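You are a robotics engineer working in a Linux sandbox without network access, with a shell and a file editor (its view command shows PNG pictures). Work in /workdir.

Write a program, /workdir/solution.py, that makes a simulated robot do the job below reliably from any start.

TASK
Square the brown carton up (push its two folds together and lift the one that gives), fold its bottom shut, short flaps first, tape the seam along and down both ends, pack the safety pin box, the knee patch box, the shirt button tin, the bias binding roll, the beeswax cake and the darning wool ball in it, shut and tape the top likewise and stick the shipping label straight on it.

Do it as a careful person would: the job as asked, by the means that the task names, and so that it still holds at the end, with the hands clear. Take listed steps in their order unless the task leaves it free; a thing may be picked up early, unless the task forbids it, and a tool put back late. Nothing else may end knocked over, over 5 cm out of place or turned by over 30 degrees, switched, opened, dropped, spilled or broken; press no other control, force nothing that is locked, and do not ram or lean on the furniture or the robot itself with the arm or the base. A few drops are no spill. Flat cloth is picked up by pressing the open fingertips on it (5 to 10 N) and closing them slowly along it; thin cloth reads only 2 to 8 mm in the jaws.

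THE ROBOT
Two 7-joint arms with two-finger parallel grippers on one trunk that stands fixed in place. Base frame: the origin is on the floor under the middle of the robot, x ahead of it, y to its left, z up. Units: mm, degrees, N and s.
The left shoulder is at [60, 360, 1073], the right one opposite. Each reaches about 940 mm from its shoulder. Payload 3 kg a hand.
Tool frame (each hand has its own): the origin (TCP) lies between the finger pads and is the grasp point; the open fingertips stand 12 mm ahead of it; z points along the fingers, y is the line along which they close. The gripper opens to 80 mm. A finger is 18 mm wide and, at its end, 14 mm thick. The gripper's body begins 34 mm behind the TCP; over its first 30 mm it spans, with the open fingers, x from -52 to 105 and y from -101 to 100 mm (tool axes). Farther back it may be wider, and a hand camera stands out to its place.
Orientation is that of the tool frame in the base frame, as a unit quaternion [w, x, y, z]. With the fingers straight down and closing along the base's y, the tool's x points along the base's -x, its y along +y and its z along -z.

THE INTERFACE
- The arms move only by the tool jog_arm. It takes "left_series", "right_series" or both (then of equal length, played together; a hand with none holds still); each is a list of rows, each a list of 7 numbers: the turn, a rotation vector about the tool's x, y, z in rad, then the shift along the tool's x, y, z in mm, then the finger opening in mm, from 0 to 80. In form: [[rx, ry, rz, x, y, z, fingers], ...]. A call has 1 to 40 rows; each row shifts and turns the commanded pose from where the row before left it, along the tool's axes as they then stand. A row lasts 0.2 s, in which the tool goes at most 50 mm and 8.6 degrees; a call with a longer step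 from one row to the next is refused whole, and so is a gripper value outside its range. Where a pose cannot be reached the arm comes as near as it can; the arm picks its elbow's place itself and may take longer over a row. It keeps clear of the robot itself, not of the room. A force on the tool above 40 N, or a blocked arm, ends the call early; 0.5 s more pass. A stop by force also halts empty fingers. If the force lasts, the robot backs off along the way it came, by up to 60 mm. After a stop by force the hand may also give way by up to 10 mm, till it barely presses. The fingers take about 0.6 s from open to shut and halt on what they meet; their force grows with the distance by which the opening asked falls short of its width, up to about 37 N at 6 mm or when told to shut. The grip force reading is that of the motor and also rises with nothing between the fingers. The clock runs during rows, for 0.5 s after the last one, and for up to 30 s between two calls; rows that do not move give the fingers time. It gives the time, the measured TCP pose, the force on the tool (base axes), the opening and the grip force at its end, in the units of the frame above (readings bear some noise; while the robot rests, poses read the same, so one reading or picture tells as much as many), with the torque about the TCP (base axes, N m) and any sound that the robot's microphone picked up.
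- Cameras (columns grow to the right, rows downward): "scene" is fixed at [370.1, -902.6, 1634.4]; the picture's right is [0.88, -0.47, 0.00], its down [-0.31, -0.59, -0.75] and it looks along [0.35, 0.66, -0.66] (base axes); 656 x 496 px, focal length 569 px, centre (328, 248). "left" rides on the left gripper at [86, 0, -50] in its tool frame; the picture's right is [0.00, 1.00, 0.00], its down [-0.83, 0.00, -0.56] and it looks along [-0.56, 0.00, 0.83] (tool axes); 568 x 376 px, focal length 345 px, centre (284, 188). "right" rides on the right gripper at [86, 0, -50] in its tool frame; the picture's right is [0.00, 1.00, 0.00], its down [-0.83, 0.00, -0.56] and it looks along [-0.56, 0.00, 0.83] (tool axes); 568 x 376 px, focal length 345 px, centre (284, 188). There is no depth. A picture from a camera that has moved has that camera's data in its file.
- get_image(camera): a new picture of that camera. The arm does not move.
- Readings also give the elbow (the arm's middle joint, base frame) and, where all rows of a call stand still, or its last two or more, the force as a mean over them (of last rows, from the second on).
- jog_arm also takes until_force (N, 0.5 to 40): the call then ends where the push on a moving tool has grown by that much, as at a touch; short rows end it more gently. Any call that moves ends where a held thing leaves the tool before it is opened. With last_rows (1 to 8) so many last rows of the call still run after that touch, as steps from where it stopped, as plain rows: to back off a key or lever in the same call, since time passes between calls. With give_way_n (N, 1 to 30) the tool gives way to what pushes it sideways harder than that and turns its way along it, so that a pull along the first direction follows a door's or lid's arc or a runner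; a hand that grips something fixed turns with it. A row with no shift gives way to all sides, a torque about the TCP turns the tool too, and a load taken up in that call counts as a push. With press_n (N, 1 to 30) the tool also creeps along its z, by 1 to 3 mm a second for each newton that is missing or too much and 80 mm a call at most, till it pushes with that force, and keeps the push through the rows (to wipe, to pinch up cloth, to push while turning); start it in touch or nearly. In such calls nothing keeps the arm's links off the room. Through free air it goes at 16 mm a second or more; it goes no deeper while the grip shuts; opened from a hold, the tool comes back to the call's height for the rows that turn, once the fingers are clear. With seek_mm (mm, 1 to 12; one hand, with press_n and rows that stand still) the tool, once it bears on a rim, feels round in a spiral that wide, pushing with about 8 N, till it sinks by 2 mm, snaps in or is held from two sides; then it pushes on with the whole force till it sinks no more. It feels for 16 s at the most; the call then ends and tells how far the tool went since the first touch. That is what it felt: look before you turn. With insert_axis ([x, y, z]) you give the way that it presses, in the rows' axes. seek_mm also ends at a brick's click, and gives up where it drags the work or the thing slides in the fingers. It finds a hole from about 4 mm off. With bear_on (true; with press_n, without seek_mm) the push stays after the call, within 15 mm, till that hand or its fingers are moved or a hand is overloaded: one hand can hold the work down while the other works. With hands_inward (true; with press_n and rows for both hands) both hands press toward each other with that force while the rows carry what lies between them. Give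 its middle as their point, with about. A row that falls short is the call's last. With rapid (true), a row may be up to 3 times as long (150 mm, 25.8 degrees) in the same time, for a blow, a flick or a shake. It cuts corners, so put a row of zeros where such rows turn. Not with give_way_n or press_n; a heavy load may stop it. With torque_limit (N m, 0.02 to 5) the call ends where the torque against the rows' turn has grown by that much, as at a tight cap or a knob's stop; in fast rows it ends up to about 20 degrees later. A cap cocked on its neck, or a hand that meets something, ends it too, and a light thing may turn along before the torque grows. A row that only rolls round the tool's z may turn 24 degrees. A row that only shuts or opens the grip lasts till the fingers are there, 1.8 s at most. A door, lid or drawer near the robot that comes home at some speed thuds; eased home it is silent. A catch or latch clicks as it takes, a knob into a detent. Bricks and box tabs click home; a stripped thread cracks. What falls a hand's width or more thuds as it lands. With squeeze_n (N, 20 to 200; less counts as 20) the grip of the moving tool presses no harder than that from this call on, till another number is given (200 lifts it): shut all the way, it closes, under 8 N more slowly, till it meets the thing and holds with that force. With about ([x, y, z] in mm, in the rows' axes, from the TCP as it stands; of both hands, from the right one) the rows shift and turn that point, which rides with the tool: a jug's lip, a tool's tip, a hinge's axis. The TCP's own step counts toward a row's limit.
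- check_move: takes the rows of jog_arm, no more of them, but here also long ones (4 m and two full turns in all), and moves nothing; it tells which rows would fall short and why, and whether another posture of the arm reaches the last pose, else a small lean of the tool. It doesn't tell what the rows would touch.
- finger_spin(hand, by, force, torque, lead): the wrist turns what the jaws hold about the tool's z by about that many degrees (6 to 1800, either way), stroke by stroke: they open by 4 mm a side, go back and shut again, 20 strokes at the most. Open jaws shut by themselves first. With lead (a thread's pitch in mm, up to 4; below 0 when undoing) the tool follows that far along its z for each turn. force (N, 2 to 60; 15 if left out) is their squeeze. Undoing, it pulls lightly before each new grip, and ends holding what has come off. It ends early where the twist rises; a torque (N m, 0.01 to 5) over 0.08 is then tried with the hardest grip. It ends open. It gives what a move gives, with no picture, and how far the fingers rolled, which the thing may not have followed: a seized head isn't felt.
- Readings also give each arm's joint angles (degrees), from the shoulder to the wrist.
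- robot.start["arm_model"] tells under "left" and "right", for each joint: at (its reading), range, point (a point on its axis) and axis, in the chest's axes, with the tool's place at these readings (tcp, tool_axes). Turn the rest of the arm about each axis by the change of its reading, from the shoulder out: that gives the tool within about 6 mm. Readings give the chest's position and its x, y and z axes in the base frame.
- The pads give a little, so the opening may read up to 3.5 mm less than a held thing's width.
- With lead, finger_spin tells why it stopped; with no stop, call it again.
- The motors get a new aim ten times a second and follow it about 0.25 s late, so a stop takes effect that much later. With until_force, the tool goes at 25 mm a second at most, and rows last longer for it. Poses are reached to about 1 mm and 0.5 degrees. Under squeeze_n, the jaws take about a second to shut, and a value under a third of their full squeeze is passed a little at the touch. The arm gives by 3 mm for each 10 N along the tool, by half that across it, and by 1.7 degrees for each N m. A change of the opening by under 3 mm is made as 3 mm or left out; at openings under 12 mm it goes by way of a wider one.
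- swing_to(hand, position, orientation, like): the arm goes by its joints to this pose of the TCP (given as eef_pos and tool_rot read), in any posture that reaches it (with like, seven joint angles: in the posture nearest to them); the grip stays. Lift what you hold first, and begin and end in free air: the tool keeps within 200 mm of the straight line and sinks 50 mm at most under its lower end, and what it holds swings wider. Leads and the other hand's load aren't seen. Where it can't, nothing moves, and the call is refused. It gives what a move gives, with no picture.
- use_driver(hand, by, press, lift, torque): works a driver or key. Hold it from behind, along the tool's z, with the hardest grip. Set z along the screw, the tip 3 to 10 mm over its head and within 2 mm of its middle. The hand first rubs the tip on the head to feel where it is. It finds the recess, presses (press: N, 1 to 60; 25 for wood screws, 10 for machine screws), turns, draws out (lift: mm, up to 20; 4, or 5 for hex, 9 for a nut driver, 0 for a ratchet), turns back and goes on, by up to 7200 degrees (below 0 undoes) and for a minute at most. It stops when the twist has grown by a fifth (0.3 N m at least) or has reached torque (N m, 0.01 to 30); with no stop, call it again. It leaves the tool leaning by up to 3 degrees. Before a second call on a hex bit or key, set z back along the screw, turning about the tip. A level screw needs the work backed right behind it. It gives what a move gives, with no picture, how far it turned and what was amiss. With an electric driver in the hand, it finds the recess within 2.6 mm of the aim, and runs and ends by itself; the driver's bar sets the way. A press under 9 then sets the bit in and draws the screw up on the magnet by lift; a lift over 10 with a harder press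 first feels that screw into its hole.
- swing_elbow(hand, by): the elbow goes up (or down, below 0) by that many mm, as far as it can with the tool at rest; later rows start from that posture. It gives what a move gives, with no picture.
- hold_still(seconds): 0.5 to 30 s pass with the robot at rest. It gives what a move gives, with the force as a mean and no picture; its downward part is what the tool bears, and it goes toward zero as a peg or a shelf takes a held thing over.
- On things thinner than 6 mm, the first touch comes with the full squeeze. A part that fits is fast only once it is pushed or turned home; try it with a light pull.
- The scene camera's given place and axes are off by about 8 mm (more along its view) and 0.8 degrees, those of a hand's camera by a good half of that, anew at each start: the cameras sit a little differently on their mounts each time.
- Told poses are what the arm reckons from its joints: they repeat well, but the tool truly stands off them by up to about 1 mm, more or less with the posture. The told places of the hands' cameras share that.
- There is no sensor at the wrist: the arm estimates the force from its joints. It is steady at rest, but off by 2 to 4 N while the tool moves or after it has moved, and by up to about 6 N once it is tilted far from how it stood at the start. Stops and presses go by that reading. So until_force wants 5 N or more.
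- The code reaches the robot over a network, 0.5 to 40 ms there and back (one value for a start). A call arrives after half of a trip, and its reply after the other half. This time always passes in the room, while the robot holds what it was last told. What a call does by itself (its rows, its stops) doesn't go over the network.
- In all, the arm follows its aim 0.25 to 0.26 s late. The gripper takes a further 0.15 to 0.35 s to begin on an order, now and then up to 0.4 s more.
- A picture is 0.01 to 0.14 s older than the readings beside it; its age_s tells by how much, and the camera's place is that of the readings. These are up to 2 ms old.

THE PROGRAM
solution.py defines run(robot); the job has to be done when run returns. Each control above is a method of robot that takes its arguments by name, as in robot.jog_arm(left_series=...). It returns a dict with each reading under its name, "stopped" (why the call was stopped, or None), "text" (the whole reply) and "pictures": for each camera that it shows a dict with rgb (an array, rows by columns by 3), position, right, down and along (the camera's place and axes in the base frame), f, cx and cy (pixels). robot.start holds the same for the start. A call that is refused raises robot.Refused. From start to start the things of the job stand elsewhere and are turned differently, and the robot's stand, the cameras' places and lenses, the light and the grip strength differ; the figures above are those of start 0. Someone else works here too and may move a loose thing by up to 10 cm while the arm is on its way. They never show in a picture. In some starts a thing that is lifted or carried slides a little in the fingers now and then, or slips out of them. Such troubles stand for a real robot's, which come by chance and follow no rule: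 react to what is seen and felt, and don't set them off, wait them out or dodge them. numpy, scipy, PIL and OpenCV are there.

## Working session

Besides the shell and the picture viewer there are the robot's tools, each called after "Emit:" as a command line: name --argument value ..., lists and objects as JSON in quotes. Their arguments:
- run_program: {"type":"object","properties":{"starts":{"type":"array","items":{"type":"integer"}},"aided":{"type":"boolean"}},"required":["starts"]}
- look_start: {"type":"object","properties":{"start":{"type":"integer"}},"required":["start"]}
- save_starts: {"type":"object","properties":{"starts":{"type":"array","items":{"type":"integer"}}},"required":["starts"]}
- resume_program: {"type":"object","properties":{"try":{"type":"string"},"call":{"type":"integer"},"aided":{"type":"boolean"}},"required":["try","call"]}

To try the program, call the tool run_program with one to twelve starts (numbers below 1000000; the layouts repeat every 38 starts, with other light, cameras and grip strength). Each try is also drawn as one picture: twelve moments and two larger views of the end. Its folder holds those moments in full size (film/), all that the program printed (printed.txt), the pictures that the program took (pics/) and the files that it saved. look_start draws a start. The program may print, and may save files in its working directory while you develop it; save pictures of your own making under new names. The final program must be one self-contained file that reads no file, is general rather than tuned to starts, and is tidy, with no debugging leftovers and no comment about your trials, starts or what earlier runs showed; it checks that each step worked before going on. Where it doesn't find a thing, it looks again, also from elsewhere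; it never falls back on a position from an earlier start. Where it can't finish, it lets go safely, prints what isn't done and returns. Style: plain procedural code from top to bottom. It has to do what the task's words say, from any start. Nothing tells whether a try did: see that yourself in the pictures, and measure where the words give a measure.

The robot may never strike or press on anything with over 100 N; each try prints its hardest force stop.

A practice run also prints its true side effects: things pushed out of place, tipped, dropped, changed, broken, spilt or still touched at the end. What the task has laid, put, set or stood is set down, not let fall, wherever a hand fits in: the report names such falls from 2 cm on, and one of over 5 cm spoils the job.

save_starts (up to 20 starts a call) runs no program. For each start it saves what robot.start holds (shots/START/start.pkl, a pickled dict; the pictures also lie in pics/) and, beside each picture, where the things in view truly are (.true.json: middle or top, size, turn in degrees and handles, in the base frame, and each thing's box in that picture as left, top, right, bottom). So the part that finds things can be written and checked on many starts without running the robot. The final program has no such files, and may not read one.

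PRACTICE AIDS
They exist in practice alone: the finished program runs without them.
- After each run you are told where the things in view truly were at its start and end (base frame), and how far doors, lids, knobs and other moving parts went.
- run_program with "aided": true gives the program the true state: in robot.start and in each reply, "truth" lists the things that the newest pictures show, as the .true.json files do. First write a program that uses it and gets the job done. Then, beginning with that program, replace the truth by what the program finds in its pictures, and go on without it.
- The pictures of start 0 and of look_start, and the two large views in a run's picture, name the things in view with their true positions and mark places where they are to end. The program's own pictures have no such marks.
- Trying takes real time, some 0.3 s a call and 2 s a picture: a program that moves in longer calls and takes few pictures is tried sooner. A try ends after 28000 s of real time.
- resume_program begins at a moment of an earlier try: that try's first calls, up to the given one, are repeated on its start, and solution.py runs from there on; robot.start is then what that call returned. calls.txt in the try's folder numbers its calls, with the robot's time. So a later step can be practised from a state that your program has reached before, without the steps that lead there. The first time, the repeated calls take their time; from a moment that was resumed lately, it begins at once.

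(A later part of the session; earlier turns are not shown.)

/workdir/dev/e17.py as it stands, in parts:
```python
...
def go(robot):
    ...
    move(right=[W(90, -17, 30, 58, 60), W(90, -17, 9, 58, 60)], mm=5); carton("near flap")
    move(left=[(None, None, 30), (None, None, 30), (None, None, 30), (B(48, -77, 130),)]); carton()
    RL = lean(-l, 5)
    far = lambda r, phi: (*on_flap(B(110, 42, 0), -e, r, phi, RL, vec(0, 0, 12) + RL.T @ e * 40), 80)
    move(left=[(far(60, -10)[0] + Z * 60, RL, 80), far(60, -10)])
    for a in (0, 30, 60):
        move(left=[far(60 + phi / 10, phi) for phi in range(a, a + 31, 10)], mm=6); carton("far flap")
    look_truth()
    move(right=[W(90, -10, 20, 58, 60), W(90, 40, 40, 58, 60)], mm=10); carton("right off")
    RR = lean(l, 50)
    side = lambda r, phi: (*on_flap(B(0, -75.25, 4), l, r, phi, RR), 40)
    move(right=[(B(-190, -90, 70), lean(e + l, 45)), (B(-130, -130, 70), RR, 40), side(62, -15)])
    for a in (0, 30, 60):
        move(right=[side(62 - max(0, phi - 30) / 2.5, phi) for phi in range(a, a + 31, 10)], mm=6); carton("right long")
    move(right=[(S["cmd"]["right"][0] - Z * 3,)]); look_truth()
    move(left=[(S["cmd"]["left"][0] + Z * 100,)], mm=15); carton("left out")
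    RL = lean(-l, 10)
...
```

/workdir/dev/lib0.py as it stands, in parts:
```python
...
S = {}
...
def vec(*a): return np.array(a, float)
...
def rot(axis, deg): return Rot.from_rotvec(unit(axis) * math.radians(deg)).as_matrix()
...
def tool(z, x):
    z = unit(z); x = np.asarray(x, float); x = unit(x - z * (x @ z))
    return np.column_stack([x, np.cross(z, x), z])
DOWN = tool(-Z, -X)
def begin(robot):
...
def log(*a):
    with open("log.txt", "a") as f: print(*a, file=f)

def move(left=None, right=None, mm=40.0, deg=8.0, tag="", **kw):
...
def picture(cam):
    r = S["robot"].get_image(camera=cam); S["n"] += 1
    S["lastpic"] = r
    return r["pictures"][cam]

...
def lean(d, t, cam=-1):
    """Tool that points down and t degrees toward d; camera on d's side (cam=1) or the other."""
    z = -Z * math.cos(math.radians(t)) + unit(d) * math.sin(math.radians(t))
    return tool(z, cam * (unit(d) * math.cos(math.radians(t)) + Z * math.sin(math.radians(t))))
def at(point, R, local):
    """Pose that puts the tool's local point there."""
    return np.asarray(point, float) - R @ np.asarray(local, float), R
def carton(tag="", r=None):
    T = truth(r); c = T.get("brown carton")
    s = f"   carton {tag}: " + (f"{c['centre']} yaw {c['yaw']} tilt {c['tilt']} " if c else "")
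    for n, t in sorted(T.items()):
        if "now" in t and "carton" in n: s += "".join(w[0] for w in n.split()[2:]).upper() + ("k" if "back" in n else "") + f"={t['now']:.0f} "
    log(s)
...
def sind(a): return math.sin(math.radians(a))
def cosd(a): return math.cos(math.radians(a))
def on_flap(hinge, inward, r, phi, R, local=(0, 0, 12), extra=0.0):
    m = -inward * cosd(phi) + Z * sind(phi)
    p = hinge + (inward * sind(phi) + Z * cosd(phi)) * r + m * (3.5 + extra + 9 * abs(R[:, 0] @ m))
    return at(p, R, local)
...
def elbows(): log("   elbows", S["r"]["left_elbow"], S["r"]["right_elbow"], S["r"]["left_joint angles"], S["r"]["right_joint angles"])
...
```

```bash
cd /workdir/dev; cat kin.py fit0.py vis.py layouts.py; cat ../mk.sh ../lg.sh ../crop.sh; cat ../runs/047*/log.txt | cut -c1-260 | tail -40
```

```text
import math, pickle
import numpy as np
from scipy.spatial.transform import Rotation as Rot
_st = pickle.load(open('/workdir/shots/0/start.pkl','rb'))
MODEL = _st['arm_model']; CHEST = np.array([0,0,1073.0])
M = {h: {k: np.array(v, float) for k, v in MODEL[h].items()} for h in MODEL}
for h in M:
    M[h]['axis'] /= np.linalg.norm(M[h]['axis'], axis=1)[:, None]
    a = M[h]['axis']
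    M[h]['K'] = np.array([[[0,-v[2],v[1]],[v[2],0,-v[0]],[-v[1],v[0],0]] for v in a])
    M[h]['KK'] = M[h]['K'] @ M[h]['K']
def fk(h, q):
    m = M[h]; d = np.radians(q - m['at'])
    Rs = np.eye(3) + np.sin(d)[:,None,None]*m['K'] + (1-np.cos(d))[:,None,None]*m['KK']
    R = np.eye(3); t = CHEST.copy(); P = np.empty((7,3)); A = np.empty((7,3))
    for i in range(7):
        P[i] = R @ m['point'][i] + t; A[i] = R @ m['axis'][i]
        R = R @ Rs[i]; t = P[i] - R @ m['point'][i]
    return R @ m['tcp'] + t, R @ m['tool_axes'].T, P, A
def rotvec(E):
    v = np.array([E[2,1]-E[1,2], E[0,2]-E[2,0], E[1,0]-E[0,1]])/2
    s = np.linalg.norm(v); c = (np.trace(E)-1)/2
    if s < 1e-6: return v if c > 0 else Rot.from_matrix(E).as_rotvec()
    return v/s*math.atan2(s,c)
def ik(h, p, R, q0, iters=60, margin=3.0, centre=0.0):
    m = M[h]; lo = m['range'][:,0]+margin; hi = m['range'][:,1]-margin
    q = np.clip(np.array(q0,float), lo, hi); mid = (lo+hi)/2
    for it in range(iters):
        t, T, P, A = fk(h, q)
        e = np.r_[(p-t)/300, rotvec(R @ T.T)]
        n = np.linalg.norm(e)
        if n < 5e-4 and (centre == 0 or it > 15): break
        J = np.vstack([np.cross(A, t-P).T/300, A.T])
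        if n > 0.4: e = e*0.4/n
        free = np.ones(7)
        for _ in range(2):
            Jf = J*free
            Ji = Jf.T @ np.linalg.inv(Jf @ Jf.T + 1e-3*np.eye(6))
            dq = Ji @ e
            if centre and it < iters - 8:
                g = -centre*free*((q-mid)/(hi-lo)*2)**5
                dq += g - Ji @ (Jf @ g)
            qn = q + np.degrees(dq)
            bad = ((qn < lo) & (q <= lo+1e-6)) | ((qn > hi) & (q >= hi-1e-6))
            if not bad.any(): break
            free[bad] = 0
        q = np.clip(qn, lo, hi)
    t, T, P, A = fk(h, q)
    return q, np.linalg.norm(p-t), math.degrees(np.linalg.norm(rotvec(R @ T.T)))
HOME = {h: M[h]['at'].copy() for h in M}
def slack(h, q):
    r = M[h]['range']; return float(np.minimum(q-r[:,0], r[:,1]-q).min())
def ik_any(h, p, R, n=12, seed=0):
    rng = np.random.default_rng(seed); out = []
    r = M[h]['range']
    for i in range(n):
        q0 = HOME[h] if i == 0 else HOME[h] + rng.normal(0, 1, 7)*[50,30,60,30,70,40,90]
        q, e, a = ik(h, p, R, q0, centre=0.3)
        if e < 1 and a < 0.5: out.append(q)
    return out
if __name__ == '__main__':
    import time
    for h in M:
        print(h, fk(h, np.zeros(7))[2].round(0), fk(h, np.zeros(7))[3].round(2), fk(h, np.zeros(7))[0], fk(h, np.zeros(7))[1].round(2))
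    t, T, P, A = fk('right', np.array([3.4, 53.0, 1.0, 24.5, 1.1, 126.9, 4.5])); print(t, Rot.from_matrix(T).as_quat(), P[3])
    t0=time.time(); print(ik('right', np.array([700,-100,900.]), np.diag([-1.,1,-1]), HOME['right']), time.time()-t0)
from kin import *
import pickle
src=open('lib0.py').read(); exec(src)
def track(h,q,poses,gain=0.0,W=np.ones(7),rest=None):
    m=M[h]; lo=m['range'][:,0]; hi=m['range'][:,1]
    rest=(lo+hi)/2 if rest is None else rest
    for p,R,g in poses:
      for sub in range(4):
        t,T,P,A=fk(h,q); e=np.r_[(p-t)/300, rotvec(R@T.T)]/(4-sub if sub<3 else 1)
        J=np.vstack([np.cross(A,t-P).T/300,A.T]); Jw=J*W
        Ji=(Jw.T@np.linalg.inv(Jw@J.T+1e-4*np.eye(6)))
        g_=gain*np.radians(rest-q)
        q=np.clip(q+np.degrees(Ji@e+g_-Ji@(J@g_)),lo,hi)
    return q
st=pickle.load(open('../runs/045_start8/states.pkl','rb'))
def state(n): return pickle.loads(st[n])
cmd,grip,r,_=state(139); S['r']=r
e = rot(Z, 4) @ Y; l = rot(Z, 4) @ X
P = vec(606, 19, 1035.5) - l * 17.5
G = lambda t, yaw=0: rot(Z, yaw) @ tool(l * cosd(t) - Z * sind(t), e)
ways={'right':[(vec(650, -330, 1200), lean(Y, 20, -1), 80)], 'left':[(vec(620, 240, 1220), G(70), 40), (P - l * 70 + Z * 100, G(30), 40), (P - l * 60, G(0), 40)]}
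for h in HANDS:
    poses=densify(cmd[h],0,ways[h],40,8,h); q0=np.array(r[h+'_joint angles'])
    print(h,q0,'->',state(141)[2][h+'_joint angles'])
    for gain in (0,0.003,0.01,0.03,0.1):
        print('   ',gain,track(h,q0,poses,gain).round(0), track(h,q0,poses,gain,rest=HOME[h]).round(0))
for n in sorted(st):
    r=state(n)[2]
    if n%4==0 or n>140: print(n,r['left_joint angles'],r['right_joint angles'])
import json, numpy as np, cv2
from PIL import Image
def load(path):
    path = path[:-4] if path.endswith('.png') else path
    c = json.load(open(path + '.json')); c = {k: (np.array(v, float) if isinstance(v, list) else v) for k, v in c.items()}
    c['rgb'] = np.array(Image.open(path + '.png').convert('RGB')); return c
def project(c, P):
    d = np.asarray(P, float) - c['position']; z = d @ c['along']
    return np.stack([c['cx'] + c['f'] * (d @ c['right']) / z, c['cy'] + c['f'] * (d @ c['down']) / z], -1)
def ray(c, u, v): return c['along'] + c['right'] * (u - c['cx']) / c['f'] + c['down'] * (v - c['cy']) / c['f']
def onz(c, u, v, z):
    r = ray(c, u, v); return c['position'] + r * (z - c['position'][2]) / r[2]
def rectify(c, o, e1, e2, n1, n2, res, grid=10):
    a, b = np.meshgrid(np.arange(int(n1/res)) * res, np.arange(int(n2/res)) * res)
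    P = np.asarray(o, float) + a[..., None] * np.asarray(e1, float) + b[..., None] * np.asarray(e2, float)
    uv = project(c, P).astype(np.float32) - 0.5
    im = cv2.remap(c['rgb'], uv[..., 0], uv[..., 1], cv2.INTER_CUBIC)
    if grid:
        ov = im.copy()
        for k in np.arange(0, n1, grid): cv2.line(ov, (int(k/res), 0), (int(k/res), im.shape[0]), (255, 255, 0) if k % (5*grid) == 0 else (255, 255, 255), 1)
        for k in np.arange(0, n2, grid): cv2.line(ov, (0, int(k/res)), (im.shape[1], int(k/res)), (255, 255, 0) if k % (5*grid) == 0 else (255, 255, 255), 1)
        im = (0.7*im + 0.3*ov).astype(np.uint8)
    return im
def save(im, path): Image.fromarray(im).save(path)
def tri(obs):
    A = np.zeros((3,3)); b = np.zeros(3)
    for c,u,v in obs:
        r = ray(c,u,v); r/=np.linalg.norm(r); M = np.eye(3)-np.outer(r,r); A+=M; b+=M@c['position']
    return np.linalg.solve(A,b)
import json, glob, numpy as np, math
def things(s):
    T = {}
    for f in sorted(glob.glob(f'/workdir/shots/{s}/pics/*.true.json')):
        for t in json.load(open(f))['things']: T.setdefault(t['name'], t)
    return T
def rect(c, size, yaw):
    u = np.array([math.cos(math.radians(yaw)), math.sin(math.radians(yaw))]); w = np.array([-u[1], u[0]])
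    return np.array([np.array(c[:2]) + u*a*size[0]/2 + w*b*size[1]/2 for a, b in ((-1,-1),(1,-1),(1,1),(-1,1))])
ITEMS = ["safety pin box", "knee patch box", "shirt button tin", "bias binding roll", "beeswax cake", "darning wool ball"]
if __name__ == '__main__':
    import cv2
    W = np.full((5*250, 8*200, 3), 255, np.uint8)
    for s in range(38):
        T = things(s); ox, oy = s % 8 * 200, s // 8 * 250
        px = lambda P: np.array([[ox + 100 - (p[1]+50)/7, oy + 200 - (p[0]-300)/7*1.0] for p in P]).astype(np.int32)
        c = T.get('brown carton')
        if c:
            u = np.array([math.cos(math.radians(c['yaw'])), math.sin(math.radians(c['yaw']))])
            cv2.polylines(W, [px(rect(np.array(c['centre'][:2]) + 75*u, (370, 242), c['yaw']))], True, (30, 80, 160), 1)
        for n, col in (('teal tape gun', (128,128,0)), ('order tray', (0,120,255)), ('shipping label', (0,0,0))) + tuple((i, (0,0,255)) for i in ITEMS):
            if n in T: cv2.polylines(W, [px(rect(T[n]['centre'], T[n]['size'], T[n]['yaw']))], True, col, 1)
        for y in (360, -360): cv2.circle(W, tuple(px([(60, y)])[0]), 3, (0,0,0), -1)
        cv2.circle(W, tuple(px([(660, 0)])[0]), 2, (255,0,0), -1)
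        cv2.putText(W, str(s), (ox+5, oy+100), 0, 0.5, (0,0,0))
        g = T.get('teal tape gun'); lb = T.get('shipping label')
        its = np.array([T[i]['centre'] for i in ITEMS if i in T])
        print(s, c and (c['centre'][:2], c['yaw']), 'gun', g and (g['centre'][:2], g['yaw']), 'label', lb and (lb['centre'][:2], lb['yaw']), 'items', len(its), its[:, :2].min(0), its[:, :2].max(0))
    cv2.imwrite('/tmp/m.png', W[60:])
#!/bin/bash
cd /workdir/dev; cat "$@" > /workdir/solution.py; python3 -m py_compile /workdir/solution.py && echo built
#!/bin/bash
cd /workdir; d=$(ls -d runs/* | sort -V | tail -${1:-1} | head -1); echo $d $(date +%H:%M); cut -c1-${2:-260} $d/log.txt; tail -5 $d/printed.txt
#!/bin/bash
# crop.sh cam n x0 y0 x1 y1 scale : last n pictures of the last run, cropped
cd /workdir; d=$(ls -d runs/* | sort -V | tail -${R:-1} | head -1)
python3 - "$d" "$@" <<'PY'
import sys, glob
from PIL import Image, ImageDraw
d, cam, n = sys.argv[1], sys.argv[2], int(sys.argv[3]); box = tuple(map(int, sys.argv[4:8])); sc = float(sys.argv[8]); cols = int(sys.argv[9]) if len(sys.argv) > 9 else 2
fs = sorted(glob.glob(f'{d}/pics/*_{cam}.png'))[-n:]
w, h = int((box[2]-box[0])*sc), int((box[3]-box[1])*sc); cols = min(cols, len(fs))
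W = Image.new('RGB', (w*cols, h*((len(fs)+cols-1)//cols)))
for k, f in enumerate(fs):
    i = Image.open(f).convert('RGB').crop(box).resize((w, h), Image.LANCZOS); ImageDraw.Draw(i).text((2, 2), f.split('/')[-1], fill='yellow'); W.paste(i, (k % cols*w, k//cols*h))
W.save('/tmp/m.png')
PY
   elbows [261.0, 313.0, 1325.9] [173.8, -311.9, 1375.0] [6.9, 24.9, 15.9, 83.6, 13.6, 75.7, -102.2] [9.4, 8.0, 20.4, 112.0, 10.3, 44.1, -37.5]
[162]  t=316 |l 671,77,1043.8 e=1.4/0.2 F=-0.2,2.3,-0.3 g=40.2 |r 610,-31,1040.7 e=2.0/0.6 F=0.3,0.6,-0.5 g=40.2
[163]  t=325 |l 706,138,972.4 e=2.8/0.3 F=-1.3,0.7,0.6 g=40.2 |r 575,-92,969.1 e=2.1/0.4 F=0.7,-0.6,-1.1 g=40.2
[164]  t=327 |l 706,137,1013.2 e=1.5/0.4 F=0.4,1.2,-0.8 g=40.2 |r 575,-92,1010.1 e=2.2/0.5 F=0.4,0.2,-2.2 g=40.2
[165]  t=330 |l 706,137,1091.4 e=1.6/0.1 F=-0.4,2.0,-0.8 g=40.2 |r 402,-482,1200.6 e=2.8/0.3 F=-0.3,0.5,-0.9 g=40.2
   carton : [679.0, 90.0, 927.0] yaw -30.0 tilt 90 FBF=90 FTF=-73 LBF=90 LTF=-47 LW=89 RTF=-48 RW=89 
[167] knee patch box t=335 |l 760,328,908.5 e=1.7/0.2 F=1.4,1.7,-1.0 g=68.2 |r 403,-481,1200.8 e=3.0/0.3 F=0.0,0.3,-2.3 g=40.2
[168]  t=336 |l 760,328,908.4 e=1.8/0.2 F=0.8,1.4,-1.0 g=47.0 |r 403,-481,1200.8 e=2.9/0.3 F=0.1,0.0,-2.2 g=40.2
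[169]  t=341 |l 658,54,926.9 e=1.6/0.4 F=-0.7,0.1,-0.7 g=47.0 |r 402,-481,1201.2 e=2.9/0.3 F=-0.6,-0.5,-1.4 g=40.2
[170]  t=343 |l 658,54,907.5 e=3.4/0.2 F=-0.3,0.8,-1.1 g=47.0 |r 403,-481,1201.0 e=3.2/0.3 F=-1.1,-0.2,-1.6 g=40.2 <stopped in row 5 (left hand): the force on the tool changed by as much as was asked>
[171]  t=346 |l 657,53,1079.7 e=0.4/0.4 F=0.2,0.2,-1.9 g=58.0 |r 403,-481,1201.0 e=0.1/0.0 F=-0.4,0.0,-1.5 g=40.2
[172] shirt button tin t=350 |l 838,280,906.0 e=0.8/0.2 F=0.3,0.8,-0.2 g=70.0 |r 403,-481,1201.1 e=0.3/0.0 F=0.5,0.3,-2.0 g=40.2
[173]  t=351 |l 838,280,905.5 e=1.0/0.2 F=0.2,1.2,-0.3 g=49.0 |r 403,-481,1201.0 e=0.0/0.0 F=0.9,0.2,-2.0 g=40.2
[174]  t=360 |l 624,-8,1002.9 e=1.4/0.5 F=-1.1,2.7,1.3 g=49.0 |r 403,-481,1201.1 e=0.3/0.0 F=-0.3,-0.4,-2.1 g=40.2
[175]  t=361 |l 624,-8,924.5 e=1.5/0.4 F=0.9,1.6,0.4 g=49.0 |r 403,-481,1201.1 e=0.2/0.0 F=-0.6,-0.5,-1.7 g=40.2
[176]  t=362 |l 623,-8,904.1 e=1.3/0.4 F=0.4,2.2,1.2 g=49.0 |r 403,-481,1201.0 e=0.0/0.0 F=-0.7,-0.6,-1.9 g=40.2
[177]  t=366 |l 624,-8,1080.7 e=1.2/0.3 F=0.2,2.1,0.1 g=60.0 |r 403,-481,1201.0 e=0.1/0.0 F=0.0,-0.5,-1.1 g=40.2
[178] safety pin box t=375 |l 679,374,903.6 e=1.9/0.4 F=0.1,1.8,-1.1 g=64.0 |r 403,-481,1201.1 e=0.1/0.0 F=1.6,0.3,-0.2 g=40.2
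[179]  t=376 |l 679,374,903.7 e=2.1/0.4 F=0.1,1.6,-0.9 g=43.2 |r 403,-481,1201.0 e=0.0/0.0 F=1.6,0.2,-0.2 g=40.2
[180]  t=381 |l 658,53,948.1 e=0.5/0.3 F=-0.8,1.6,-1.1 g=43.2 |r 403,-481,1201.3 e=0.4/0.0 F=0.8,-0.8,-1.4 g=40.2
[181]  t=383 |l 658,53,928.4 e=1.0/0.4 F=-0.3,1.4,0.5 g=43.2 |r 403,-481,1201.2 e=0.3/0.0 F=1.1,-0.8,-1.2 g=40.2
[182]  t=386 |l 658,54,1079.5 e=0.6/0.4 F=-1.5,0.6,-1.8 g=54.2 |r 403,-481,1201.2 e=0.2/0.0 F=0.3,-0.7,-1.1 g=40.2
[183] beeswax cake t=391 |l 805,407,903.4 e=2.1/0.6 F=0.2,1.6,0.0 g=62.2 |r 403,-481,1201.2 e=0.2/0.0 F=0.0,-1.1,-0.6 g=40.2
[184]  t=393 |l 805,407,903.4 e=2.1/0.6 F=0.1,1.6,0.0 g=44.5 |r 403,-481,1201.2 e=0.2/0.0 F=0.1,-1.1,-0.6 g=40.2
[185]  t=402 |l 624,-7,1080.3 e=1.1/0.3 F=0.3,1.3,-1.3 g=44.5 |r 403,-481,1201.2 e=0.3/0.0 F=0.4,-0.5,-1.4 g=40.2
[186]  t=403 |l 624,-8,946.3 e=1.4/0.2 F=0.3,1.4,-0.7 g=44.5 |r 403,-481,1201.2 e=0.4/0.0 F=0.7,0.1,-1.8 g=40.2
[187]  t=405 |l 624,-8,925.8 e=1.7/0.3 F=-0.4,2.4,0.3 g=44.5 |r 403,-481,1201.2 e=0.2/0.0 F=0.9,0.2,-1.8 g=40.2
[188]  t=408 |l 624,-8,1080.1 e=1.8/0.2 F=-0.4,1.3,-0.2 g=51.5 |r 403,-481,1201.1 e=0.1/0.0 F=0.6,0.4,-1.6 g=40.2
[189] bias binding roll t=415 |l 726,453,906.9 e=2.1/0.7 F=0.0,0.1,0.2 g=69.5 |r 403,-481,1201.2 e=0.4/0.0 F=0.1,0.1,-2.4 g=40.2
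[190]  t=417 |l 726,453,906.4 e=2.6/0.7 F=-0.1,0.9,-0.4 g=49.8 |r 403,-481,1201.2 e=0.2/0.0 F=0.2,0.3,-2.3 g=40.2
[191]  t=421 |l 658,53,973.4 e=0.7/0.3 F=-1.5,2.4,-1.4 g=49.8 |r 403,-481,1201.3 e=0.4/0.0 F=-0.4,-0.3,-1.0 g=40.2
[192]  t=423 |l 658,53,952.8 e=0.9/0.3 F=-1.2,-0.5,-0.5 g=49.8 |r 403,-481,1201.2 e=0.2/0.0 F=-0.3,-0.2,-0.9 g=40.2 <stopped in row 5 (left hand): the force on the tool changed by as much as was asked>
[193]  t=426 |l 658,54,1079.8 e=0.5/0.1 F=-1.2,0.3,-1.4 g=59.8 |r 403,-481,1201.1 e=0.2/0.0 F=-0.3,0.1,-0.9 g=40.2
[194] darning wool ball t=429 |l 885,360,906.7 e=1.5/0.5 F=0.4,1.6,0.9 g=71.8 |r 403,-481,1201.2 e=0.2/0.0 F=0.2,0.5,-1.5 g=40.2
[195]  t=432 |l 885,360,906.3 e=1.6/0.4 F=0.8,1.4,0.8 g=37.5 |r 403,-481,1201.2 e=0.0/0.0 F=0.4,0.4,-1.3 g=40.2
[196]  t=440 |l 623,-8,971.8 e=1.1/0.6 F=-0.2,1.6,0.5 g=35.0 |r 403,-481,1201.2 e=0.2/0.0 F=1.4,0.4,-1.5 g=40.2
[197]  t=442 |l 623,-8,950.8 e=0.7/0.6 F=0.1,1.9,-0.3 g=35.0 |r 403,-481,1201.2 e=0.0/0.0 F=1.6,0.6,-1.6 g=40.2
[198]  t=445 |l 624,-7,1079.6 e=1.2/0.6 F=0.9,2.7,0.2 g=62.0 |r 403,-481,1201.1 e=0.2/0.0 F=1.4,0.9,-1.3 g=40.2
    [('brown carton', [679.0, 90.0, 927.0], 90), ('safety pin box', [659.0, 55.0, 921.0], 0), ('knee patch box', [659.0, 55.0, 897.0], 0), ('shirt button tin', [623.0, -8.0, 896.0], 1), ('bias binding roll', [660.0, 55.0, 946.0], 0), ('beeswax cake', [624.0, -
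   carton : [679.0, 90.0, 927.0] yaw -30.0 tilt 90 BTFk=-76 BWk=91 FTF=-73 LTF=-47 LW=89 RTF=-48 RW=89 
```

```bash
cd /workdir; sed -n '/^RESUME = (/,$p' runs/014*/solution.py | head -40; cat > dev/e35.py <<'EOF'
RESUME = ("047_start8", 200)
def go(robot):
    begin(robot)
    def see(): picture("scene"); carton("", S["lastpic"])
    up = lambda w, d: (w[0] + Z * d, *w[1:])
    C = vec(641, 23, 0)
    def under(hinge, inward, phi, t, r=60, g=40):
        R = lean(inward, t, -1)
        if phi >= -t: return (*on_flap(hinge, inward, r, phi, R), g)
        tip = hinge + (inward * sind(phi) + Z * cosd(phi)) * 75 + (Z * sind(phi) - inward * cosd(phi)) * 3.5
        return (*at(tip, R, (-9, 0, r - 63)), g)
    n = rot(Z, 60) @ X
    U = lambda side, phi: under(C + side * n * 75.25 + Z * 975.5, -side * n, phi, 35)
    out = lambda side, w, d: (w[0] + side * n * d, *w[1:])
    move(left=[up(out(1, U(1, -80), 25), 100)], right=[up(out(-1, U(-1, -80), 25), 100)]); elbows()
    move(left=[out(1, U(1, -80), 25)], right=[out(-1, U(-1, -80), 25)], mm=20)
    move(left=[U(1, -80)], right=[U(-1, -80)], mm=8); see()
    way = list(range(-70, 41, 10))
    move(left=[U(1, p) for p in way], right=[U(-1, p) for p in way], mm=8); see()
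    way = list(range(30, -21, -10))
    move(left=[U(1, p) for p in way] + [up(U(1, -20), 60)], right=[U(-1, p) for p in way] + [up(U(-1, -20), 60), (vec(450, -400, 1150), DOWN)], mm=15); see()
    def hold(th, dz=0, t=15, g=0):
        d = rot(Z, th) @ X; s = np.cross(Z, d)
        return C + d * 77 + Z * (1033 + dz), lean(-s, t, -1), g
    move(left=[hold(60, 60, g=60), hold(60, g=60)]); elbows()
    move(left=[(None, None, 0)], squeeze_n=200)
    move(left=[hold(th, 1) for th in range(56, -1, -8)] + [hold(0, 0)], mm=10, deg=4); elbows()
    move(left=[(None, None, 30)] * 3 + [hold(0, 60, g=30)]); see()
    e, l = Y, X
    B = lambda a, b, h: C + e * a + l * b + Z * (971.5 + h)
    RL = lean(-l, 5)
    def far(phi, r=None):
        r = 60 + max(0, phi) / 10 if r is None else r
        if phi >= 0: return (*on_flap(B(110, 42, 0), -e, r, phi, RL, vec(0, 0, 12) + RL.T @ e * -40 * -1), 80)
        tip = B(113.5 - 75 * sind(phi), 42, 75 * cosd(phi))
        return (*at(tip, RL, vec(0, 0, -3) + RL.T @ e * -54), 80)
    log("far", far(0)[0], far(-1)[0], far(90)[0], RL.T @ e)
EOF
./mk.sh lib0.py e35.py; grep -n "far flap\|near flap\|\[4[0-9]\]\|\[3[4-9]\]" runs/021*/log.txt | cut -c1-220
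```

```text
RESUME = ("013_start8", 28)
def run(robot):
    begin(robot)
    S["cmd"]["right"] = pose("right")
    c = vec(596, 25, 0); u = rot(Z, -54) @ X
    move(right=[(vec(600, -250, 1200), DOWN, 0)])
    RL = tool(-Z, -u); P = c - u * 50
    move(left=[(vec(540, 170, 1190), RL, 40), (P + Z * 1160, RL, 40), (P + Z * 1110, RL, 40)])
    move(left=[(None, None, 0)]); carton("pinched")
    c = vec(560, 20, 0); u = -Y; n = X
    RL = tool(-Z, -u); P = c - u * 50
    move(left=[(None, None, 0), (pose("left")[0] + Z * 3, None), (P + Z * 1113, RL), (P + Z * 1110, RL)], mm=10, deg=4)
    picture("scene"); carton("moved", S["lastpic"])
    def W(th, d, o, z, tilt=0):
        a = rot(Z, th) @ u; out = np.cross(a, Z)
        R = lean(a, -tilt) if False else tool(-Z * math.cos(math.radians(tilt)) - a * math.sin(math.radians(tilt)), -a)
        return (*at(c + u * 110 + n * 2 + a * d + out * o + Z * z, R, vec(0, 0, 12)), 0)
    move(right=[W(32, 115, 45, 1150), W(32, 115, 45, 1085)])
    for th in (45, 60, 75, 90):
        move(right=[W(th - 8, 115, 17, 1085), W(th, 115, 17, 1085)], mm=8); carton(th)
    picture("scene")
    for o, d, z, t in ((5, 110, 1085, 0), (-10, 100, 1083, 5), (-25, 85, 1075, 10), (-40, 75, 1062, 15), (-50, 75, 1047, 15)):
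        move(right=[W(90, d, o, z, t)], mm=5); carton(o)
    picture("scene"); picture("left")
    move(right=[W(90, 75, -50, 1070, 15)], mm=5); carton("up")
    move(right=[W(90, 75, -50, 1170, 15)], mm=15); carton("up")
    picture("scene"); picture("right")
built
1:[34]  t=60 |l 560,70,1110.6 e=0.9/0.4 F=-0.9,0.7,1.2 g=3.2 |r 564,-176,1110.0 e=0.6/0.3 F=-1.1,0.5,-1.2 g=79.8
2:[35]  t=63 |l 561,71,1110.6 e=1.1/0.4 F=-1.2,1.9,-0.6 g=3.2 |r 637,-100,1109.7 e=1.3/0.3 F=-0.7,-2.1,-2.7 g=79.8
4:[36]  t=66 |l 561,71,1110.3 e=1.6/0.4 F=-2.3,4.5,0.4 g=3.2 |r 638,-84,1100.4 e=1.0/0.4 F=1.7,-2.3,2.0 g=79.8
6:[37]  t=69 |l 560,71,1110.5 e=0.9/0.3 F=-0.4,1.3,-1.2 g=3.2 |r 637,-80,1064.7 e=6.1/1.0 F=2.3,1.2,13.1 g=60.0
7:   carton near flap: [561.0, 22.0, 1002.0] yaw -89.0 tilt 90 BBFk=-1 BTFk=1 BWk=91 FBF=-0 FTF=1 LBF=0 LW=89 RBF=69 RTF=1 RW=89 
8:[38]  t=71 |l 562,71,1174.3 e=1.3/0.3 F=-0.3,0.9,-0.8 g=30.2 |r 637,-79,1064.9 e=6.5/1.0 F=2.0,1.9,13.0 g=60.0
10:[39]  t=74 |l 681,106,1115.1 e=1.3/0.2 F=-1.1,0.4,0.8 g=80.0 |r 637,-79,1064.9 e=6.5/1.0 F=2.2,1.8,12.8 g=60.0
11:[40]  t=76 |l 682,66,1113.6 e=2.9/0.4 F=-0.9,5.4,3.2 g=80.0 |r 637,-81,1064.1 e=5.3/0.9 F=1.7,-1.4,12.1 g=60.0
12:   carton far flap: [557.0, 21.0, 1003.0] yaw -87.0 tilt 90 BBFk=-2 BTFk=1 BWk=93 FBF=0 FTF=1 LBF=25 LTF=-1 LW=87 RBF=73 RTF=1 RW=87 
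13:[41]  t=78 |l 682,38,1094.2 e=2.9/0.4 F=0.0,4.9,0.6 g=80.0 |r 637,-81,1064.0 e=5.2/0.9 F=2.4,-1.5,11.7 g=60.0
14:   carton far flap: [557.0, 21.0, 1003.0] yaw -87.0 tilt 90 BBFk=-2 BTFk=1 BWk=93 FBF=-0 FTF=1 LBF=57 LTF=-1 LW=87 RBF=74 RTF=1 RW=87 
15:[42]  t=80 |l 682,24,1066.4 e=6.9/0.5 F=1.2,4.1,7.0 g=79.8 |r 636,-80,1060.9 e=2.7/0.8 F=1.4,0.1,5.9 g=60.0
16:   carton far flap: [558.0, 22.0, 1001.0] yaw -88.0 tilt 90 BBFk=-2 BTFk=0 BWk=93 FBF=-2 FTF=1 LBF=83 LTF=-1 LW=87 RBF=83 RTF=1 RW=87 
18:[44]  t=82 |l 682,24,1064.8 e=5.3/0.5 F=0.5,3.9,5.8 g=79.8 |r 636,-139,1088.9 e=1.8/0.2 F=2.7,1.5,-0.5 g=60.0
20:[45]  t=87 |l 682,23,1063.9 e=4.2/0.4 F=0.3,1.8,4.5 g=80.0 |r 526,22,1113.0 e=1.6/0.2 F=-0.1,0.4,-2.5 g=40.2
21:[46]  t=90 |l 683,23,1064.1 e=4.6/0.4 F=4.4,0.6,4.5 g=80.0 |r 577,22,1112.6 e=3.2/0.3 F=-4.6,0.5,-1.1 g=40.2
23:[47]  t=92 |l 683,23,1064.4 e=5.1/0.4 F=5.5,0.9,4.9 g=80.0 |r 590,23,1087.5 e=3.8/0.3 F=-6.5,1.2,-1.2 g=40.2
25:[48]  t=94 |l 683,23,1064.3 e=4.9/0.5 F=4.2,1.2,5.0 g=80.0 |r 589,23,1067.1 e=2.9/0.3 F=-6.5,0.1,0.0 g=40.2
27:[49]  t=94 |l 682,23,1064.0 e=4.4/0.5 F=2.3,1.0,3.4 g=80.0 |r 589,23,1064.9 e=3.5/0.3 F=-4.7,0.2,1.1 g=40.2
```

```bash
cd /workdir; python3 - <<'EOF'
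s = open('dev/e35.py').read()
i = s.index("    move(left=[(None, None, 30)] * 3 + [hold(0, 60, g=30)]); see()")
s = s[:i] + '''    see()
    e, l = Y, X
    B = lambda a, b, h: C + e * a + l * b + Z * (971.5 + h)
    N = lambda phi: under(B(-110, 0, 0), e, phi, 35, 55, 60)
    W = lambda o, h, t: (*at(B(-110 - o, 0, h), lean(e, t), vec(0, 0, 12)), 60)
    move(right=[up((N(-55)[0] - e * 20, *N(-55)[1:]), 80), (N(-55)[0] - e * 20,), N(-55)]); elbows()
    move(right=[N(p) for p in range(-45, 6, 10)] + [W(-15, 48, 47)], mm=6); carton()
    move(right=[W(-19, 30, 47), W(-22, 9, 47)], mm=5); carton("near flap")
    move(left=[(None, None, 30)] * 3 + [hold(0, 70, g=30)]); carton()
    RL = lean(-l, 5)
    def far(phi):
        r = 60 + max(0, phi) / 10
        if phi >= 0: return (*on_flap(B(110, 42, 0), -e, r, phi, RL, vec(0, 0, 12) + RL.T @ e * 40), 80)
        return (*at(B(113.5 - 75 * sind(phi), 42, 75 * cosd(phi)), RL, vec(0, 0, -3) + RL.T @ e * 40), 80)
    start = (far(-55)[0] + e * 8, RL, 80)
    move(left=[(start[0] * (1, 1, 0) + Z * 1090, RL, 80), start]); elbows()
    for a in (-50, -20, 10, 40, 70):
        move(left=[far(phi) for phi in range(a, a + 21, 10)], mm=6); carton("far flap")
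    see()
    move(right=[W(-10, 20, 47), W(40, 40, 47)], mm=10); carton("right off")
EOF
open('dev/e35.py','w').write(s)
EOF
python3 - <<'EOF'
s = open('/workdir/dev/e35.py').read()
if "def far(phi, r=None)" in s:
    i = s.index("    move(left=[(None, None, 30)] * 3 + [hold(0, 60, g=30)]); see()")
    s = s[:i] + '''    see()
    e, l = Y, X
    B = lambda a, b, h: C + e * a + l * b + Z * (971.5 + h)
    N = lambda phi: under(B(-110, 0, 0), e, phi, 35, 55, 60)
    W = lambda o, h, t: (*at(B(-110 - o, 0, h), lean(e, t), vec(0, 0, 12)), 60)
    move(right=[up((N(-55)[0] - e * 20, *N(-55)[1:]), 80), (N(-55)[0] - e * 20,), N(-55)]); elbows()
    move(right=[N(p) for p in range(-45, 6, 10)] + [W(-15, 48, 47)], mm=6); carton()
    move(right=[W(-19, 30, 47), W(-22, 9, 47)], mm=5); carton("near flap")
    move(left=[(None, None, 30)] * 3 + [hold(0, 70, g=30)]); carton()
    RL = lean(-l, 5)
    def far(phi):
        r = 60 + max(0, phi) / 10
        if phi >= 0: return (*on_flap(B(110, 42, 0), -e, r, phi, RL, vec(0, 0, 12) + RL.T @ e * 40), 80)
        return (*at(B(113.5 - 75 * sind(phi), 42, 75 * cosd(phi)), RL, vec(0, 0, -3) + RL.T @ e * 40), 80)
    start = (far(-55)[0] + e * 8, RL, 80)
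    move(left=[(start[0] * (1, 1, 0) + Z * 1090, RL, 80), start]); elbows()
    for a in (-50, -20, 10, 40, 70):
        move(left=[far(phi) for phi in range(a, a + 21, 10)], mm=6); carton("far flap")
    see()
    move(right=[W(-10, 20, 47), W(40, 40, 47)], mm=10); carton("right off")
'''
    open('/workdir/dev/e35.py','w').write(s)
print(open('/workdir/dev/e35.py').read()[-1500:])
EOF
./mk.sh lib0.py e35.py
```

```text
  File "<stdin>", line 3
    s = s[:i] + '''    see()
                ^
SyntaxError: unterminated triple-quoted string literal (detected at line 22)
bash: syntax error near unexpected token `'dev/e35.py','w''
bash: `open('dev/e35.py','w').write(s)'
```

Emit:
resume_program --try "047_start8" --call 200 --aided true

```text
start 8: the program ran to its end; ended at 476 s after 13 calls; force stops 0; side effects: none; picture: runs/048_start8/film.png
truly, at the start (base frame, mm): brown carton middle [655.0, 56.0, 882.0], turned -54.0 degrees; safety pin box middle [681.0, 374.0, 896.0], turned -27.0 degrees; brown carton inside top [623.0, 33.0, 958.0], turned -54.0 degrees; knee patch box middle [760.0, 327.0, 898.0], turned -35.0 degrees; shirt button tin middle [839.0, 280.0, 897.0], turned -27.0 degrees; bias binding roll middle [728.0, 453.0, 899.0], turned -35.0 degrees; beeswax cake middle [807.0, 406.0, 896.0], turned -27.0 degrees; darning wool ball middle [886.0, 359.0, 901.0], turned -35.0 degrees; shipping label middle [669.0, -505.0, 955.0], turned -89.0 degrees; brown carton back bottom flap middle [675.0, -115.0, 891.0], turned to 0.0 degrees (shut 90.0, open 0.0); brown carton front bottom flap middle [587.0, 7.0, 882.0], turned to 0.0 degrees (shut 90.0, open 0.0); brown carton left bottom flap middle [570.0, 37.0, 888.0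], turned to 0.0 degrees (shut 90.0, open 0.0); brown carton back wall middle [743.0, -65.0, 891.0], turned to 178.0 degrees (shut 90.0, open 0.0); brown carton left wall middle [635.0, 84.0, 888.0], turned to 2.0 degrees (shut 90.0, open 0.0); teal tape gun middle [729.0, -338.0, 909.0], turned 7.0 degrees; brown carton back top flap middle [811.0, -16.0, 891.0], turned to 0.0 degrees (shut 90.0, open 0.0)
truly, at the end (base frame, mm): brown carton middle [718.0, 23.0, 927.0], turned -90.0 degrees; safety pin box middle [678.0, 23.0, 921.0], turned 1.0 degrees; brown carton inside top [641.0, 23.0, 888.0], turned -90.0 degrees; knee patch box middle [678.0, 23.0, 897.0], turned 0.0 degrees; shirt button tin middle [605.0, 22.0, 896.0], turned 164.0 degrees; bias binding roll middle [679.0, 22.0, 946.0], turned -43.0 degrees; beeswax cake middle [605.0, 21.0, 919.0], turned -180.0 degrees; darning wool ball middle [605.0, 22.0, 946.0], turned 145.0 degrees; shipping label middle [669.0, -505.0, 955.0], turned -89.0 degrees; brown carton front top flap middle [718.0, 23.0, 1011.0], turned to 0.3 degrees (shut 90.0, open 0.0); brown carton back top flap middle [571.0, 20.0, 1012.0], turned to 8.8 degrees (shut 90.0, open 0.0); brown carton left top flap middle [640.0, 161.0, 996.0], turned to -46.7 degrees (shut 90.0, open 0.0); brown carton right top flap middle [643.0, -119.0, 995.0], turned to -47.8 degrees (shut 90.0, open 0.0); brown carton left wall middle [640.0, 133.0, 928.0], turned to 89.2 degrees (shut 90.0, open 0.0); brown carton right wall middle [642.0, -90.0, 928.0], turned to 89.2 degrees (shut 90.0, open 0.0); brown carton front bottom flap middle [679.0, 23.0, 882.0], turned to 89.8 degrees (shut 90.0, open 0.0)
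truly, parts that move: brown carton back bottom flap turns from 90 (shut) to 0 (open) degrees: 0 at the start, 0 to 89.5 on the way, 89.5 at the end; brown carton front bottom flap turns from 90 (shut) to 0 (open) degrees: 0 at the start, 0 to 89.9 on the way, 89.8 at the end; brown carton left bottom flap turns from 90 (shut) to 0 (open) degrees: 0 at the start, 0 to 89.7 on the way, 89.7 at the end; brown carton back wall turns from 90 (shut) to 0 (open) degrees: 178 at the start, 90.7 to 178 on the way, 90.8 at the end; brown carton left wall turns from 90 (shut) to 0 (open) degrees: 2 at the start, 2 to 89.3 on the way, 89.2 at the end; brown carton back top flap turns from 90 (shut) to 0 (open) degrees: 0 at the start, -112.5 to 38.9 on the way, 8.8 at the end; brown carton front top flap turns from 90 (shut) to 0 (open) degrees: 0.2 at the start, -106.6 to 39.1 on the way, 0.3 at the end; brown carton right top flap turns from 90 (shut) to 0 (open) degrees: 0.6 at the start, -48 to 0.6 on the way, -47.8 at the end
```

```bash
cd /workdir; ./lg.sh 1 230; ./crop.sh scene 6 130 100 520 400 1.3 3
```

```text
runs/048_start8 00:00
[201]  t=450 |l 731,179,1076.8 e=0.7/0.3 F=-0.4,2.4,-0.2 g=40.0 |r 551,-134,1077.2 e=0.4/0.3 F=1.3,0.4,-1.4 g=40.2
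   elbows [334.1, 427.1, 1236.9] [78.0, -346.0, 1399.0] [-28.5, 51.5, 59.8, 66.7, -8.0, 87.9, -98.2] [16.6, -10.8, 5.9, 138.1, 44.5, 31.5, -71.5]
[202]  t=452 |l 731,179,976.4 e=1.2/0.4 F=0.6,2.4,0.7 g=40.0 |r 551,-133,977.4 e=0.6/0.1 F=1.7,-0.1,0.6 g=40.2
[203]  t=453 |l 718,158,976.8 e=0.8/0.4 F=0.7,1.9,-0.2 g=40.0 |r 563,-112,977.2 e=0.3/0.3 F=0.8,-0.7,-2.1 g=40.2
   carton : [679.0, 90.0, 927.0] yaw -30.0 tilt 90 BBFk=90 BTFk=-76 BWk=91 FBF=90 FTF=-73 LBF=90 RBF=90 
[205]  t=458 |l 665,64,1034.9 e=0.3/0.2 F=1.1,2.9,1.2 g=40.0 |r 618,-18,1035.1 e=0.8/0.3 F=2.2,-0.2,-0.3 g=40.2
   carton : [679.0, 90.0, 928.0] yaw -30.0 tilt 90 BBFk=90 BTFk=39 BWk=91 FBF=90 FTF=39 LTF=-47 RTF=-48 
[207]  t=466 |l 698,122,1096.1 e=1.5/0.4 F=1.0,2.9,0.3 g=40.0 |r 450,-399,1149.5 e=0.9/0.5 F=1.5,0.4,-1.4 g=40.2
   carton : [679.0, 90.0, 927.0] yaw -30.0 tilt 90 BTFk=9 FBF=90 FTF=9 LTF=-47 LW=89 RTF=-48 RW=89 
[209]  t=469 |l 679,89,1032.1 e=1.0/0.2 F=0.8,1.4,0.5 g=60.0 |r 450,-399,1149.6 e=0.8/0.4 F=1.2,-0.6,-1.7 g=40.2
   elbows [243.9, 349.9, 1343.1] [-27.0, -341.1, 1387.1] [-13.8, 22.0, 40.8, 105.6, -18.1, 43.7, 4.9] [-9.5, -30.4, 3.0, 137.0, 1.8, 73.1, -7.2]
[210]  t=470 |l 679,89,1032.1 e=1.1/0.2 F=0.5,1.7,0.1 g=3.2 |r 450,-399,1149.6 e=0.8/0.4 F=1.4,-0.7,-1.4 g=40.2
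[211]  t=474 |l 718,23,1032.2 e=0.9/0.5 F=0.7,3.0,0.8 g=3.2 |r 450,-399,1149.6 e=0.7/0.4 F=1.4,-0.3,-1.4 g=40.2
   elbows [325.9, 347.9, 1261.9] [-27.0, -341.1, 1387.1] [-11.3, 44.5, 51.3, 78.1, -22.5, 64.2, -52.7] [-9.5, -30.4, 3.0, 137.0, 1.8, 73.1, -7.2]
[212]  t=476 |l 718,22,1092.0 e=1.1/0.4 F=0.0,1.6,-0.1 g=30.2 |r 450,-399,1149.5 e=0.8/0.4 F=1.4,0.0,-1.4 g=40.2
   carton : [718.0, 23.0, 927.0] yaw -90.0 tilt 90 BTFk=9 FBF=90 FTF=0 LTF=-47 LW=89 RTF=-48 RW=89 
far [ 684.04586891   96.5        1043.45433638] [ 682.73853277  191.80893048 1043.49999304] [684.04586891  24.         987.73873806] [ 0. -1.  0.]
```

View /tmp/m.png

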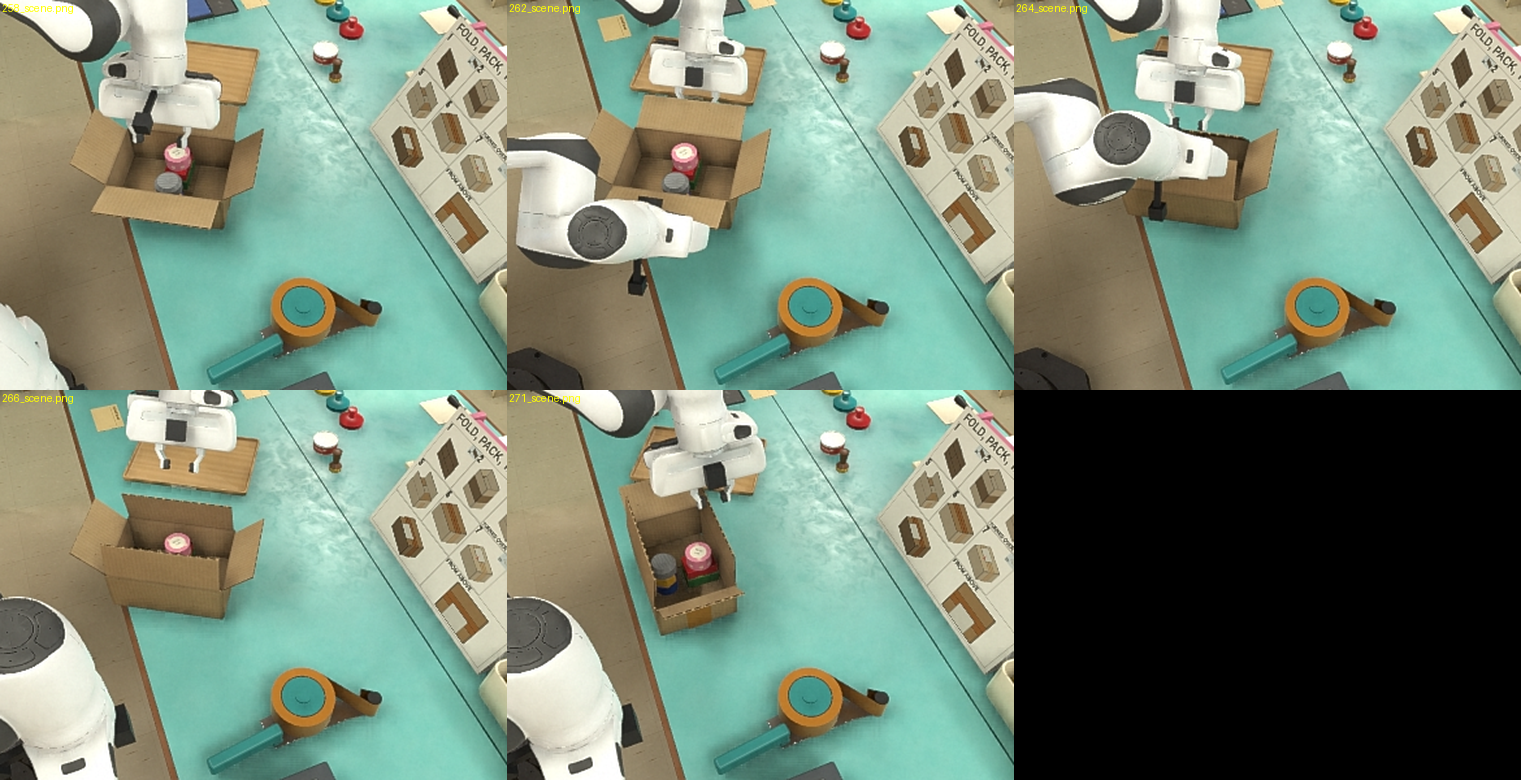

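```bash
cd /workdir; cat > dev/e36.py <<'EOF'
RESUME = ("048_start8", 211)
def go(robot):
    begin(robot)
    def see(): picture("scene"); carton("", S["lastpic"])
    up = lambda w, d: (w[0] + Z * d, *w[1:])
    C = vec(641, 23, 0)
    def under(hinge, inward, phi, t, r=60, g=40):
        R = lean(inward, t, -1)
        if phi >= -t: return (*on_flap(hinge, inward, r, phi, R), g)
        tip = hinge + (inward * sind(phi) + Z * cosd(phi)) * 75 + (Z * sind(phi) - inward * cosd(phi)) * 3.5
        return (*at(tip, R, (-9, 0, r - 63)), g)
    e, l = Y, X
    B = lambda a, b, h: C + e * a + l * b + Z * (971.5 + h)
    N = lambda phi: under(B(-110, 0, 0), e, phi, 35, 55, 60)
    W = lambda o, h, t: (*at(B(-110 - o, 0, h), lean(e, t), vec(0, 0, 12)), 60)
    move(right=[up((N(-55)[0] - e * 20, *N(-55)[1:]), 80), (N(-55)[0] - e * 20,), N(-55)]); elbows()
    move(right=[N(p) for p in range(-45, 6, 10)] + [W(-15, 48, 47)], mm=6); carton()
    move(right=[W(-19, 30, 47), W(-22, 9, 47)], mm=5); carton("near flap")
    move(left=[(None, None, 30)] * 3 + [up(S["cmd"]["left"], 70)]); carton()
    RL = lean(-l, 5)
    def far(phi):
        r = 60 + max(0, phi) / 10
        if phi >= 0: return (*on_flap(B(110, 42, 0), -e, r, phi, RL, vec(0, 0, 12) + RL.T @ e * 40), 80)
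        return (*at(B(113.5 - 75 * sind(phi), 42, 75 * cosd(phi)), RL, vec(0, 0, -3) + RL.T @ e * 40), 80)
    start = (far(-55)[0] + e * 8, RL, 80)
    move(left=[(start[0] * (1, 1, 0) + Z * 1090, RL, 80), start]); elbows()
    for a in (-50, -20, 10, 40, 70):
        move(left=[far(phi) for phi in range(a, a + 21, 10)], mm=6); carton("far flap")
    see()
    move(right=[W(-10, 20, 47), W(40, 40, 47)], mm=10); carton("right off")
    def edge(end, side, phi, back=0, g=30):
        hinge = B(0, side * 75.25, 4); T = rot(np.cross(Z, -side * l), phi)
        R = lean(-end * e, 70)
        p = e * end * (97 + back) + Z * 56 + l * side * 1.75
        return hinge + T @ p, T @ R, g
    move(right=[edge(-1, -1, 4, 45, 50), edge(-1, -1, 4, 0, 50)], mm=15); carton(); elbows()
    move(right=[(None, None, 0)]); carton("pinched")
    for a in (0, 30):
        move(right=[edge(-1, -1, phi, g=0) for phi in range(a + 5, a + 31, 5)], mm=8, deg=5); carton("right long")
    see(); elbows()
    move(left=[(S["cmd"]["left"][0] + Z * 90,)], mm=15); carton("left out")
    move(left=[(B(130, 30, 130), lean(-e, 20), 50), edge(1, 1, 4, 70, 50), edge(1, 1, 4, 45, 50)]); see()
    move(left=[edge(1, 1, 4, 0, 50)], mm=15); elbows()
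    move(left=[(None, None, 0)]); carton("pinched")
    for a in (0, 30):
        move(left=[edge(1, 1, phi, g=0) for phi in range(a + 5, a + 31, 5)], mm=8, deg=5); carton("left long")
    see(); elbows()
    move(left=[edge(1, 1, phi, g=0) for phi in (50, 40, 30)], mm=8, deg=5); carton()
    move(left=[(None, None, 20)] * 3 + [edge(1, 1, 30, 50, 20)], mm=10); carton("free")
    RL = tool(-Z, e)
    move(left=[(B(170, 20, 110), lean(-e, 30), 80), (B(75, 10, 110), RL, 80), (B(75, 10, 70), RL, 80)]); carton()
    move(left=[(B(75, 0, 45), RL, 80), (B(75, 0, 38), RL, 75)], mm=4); see()
    move(right=[(None, None, 14)] * 3 + [edge(-1, -1, 60, 50, 14), (B(-300, -50, 150), lean(e, 20), 80)], mm=15); carton("right off")
    move(left=[(B(75, 0, 30), RL, 65), (B(75, 0, 17), RL, 40)], mm=3); see()
    picture("left")
EOF
./mk.sh lib0.py e36.py
```

```text
built
```

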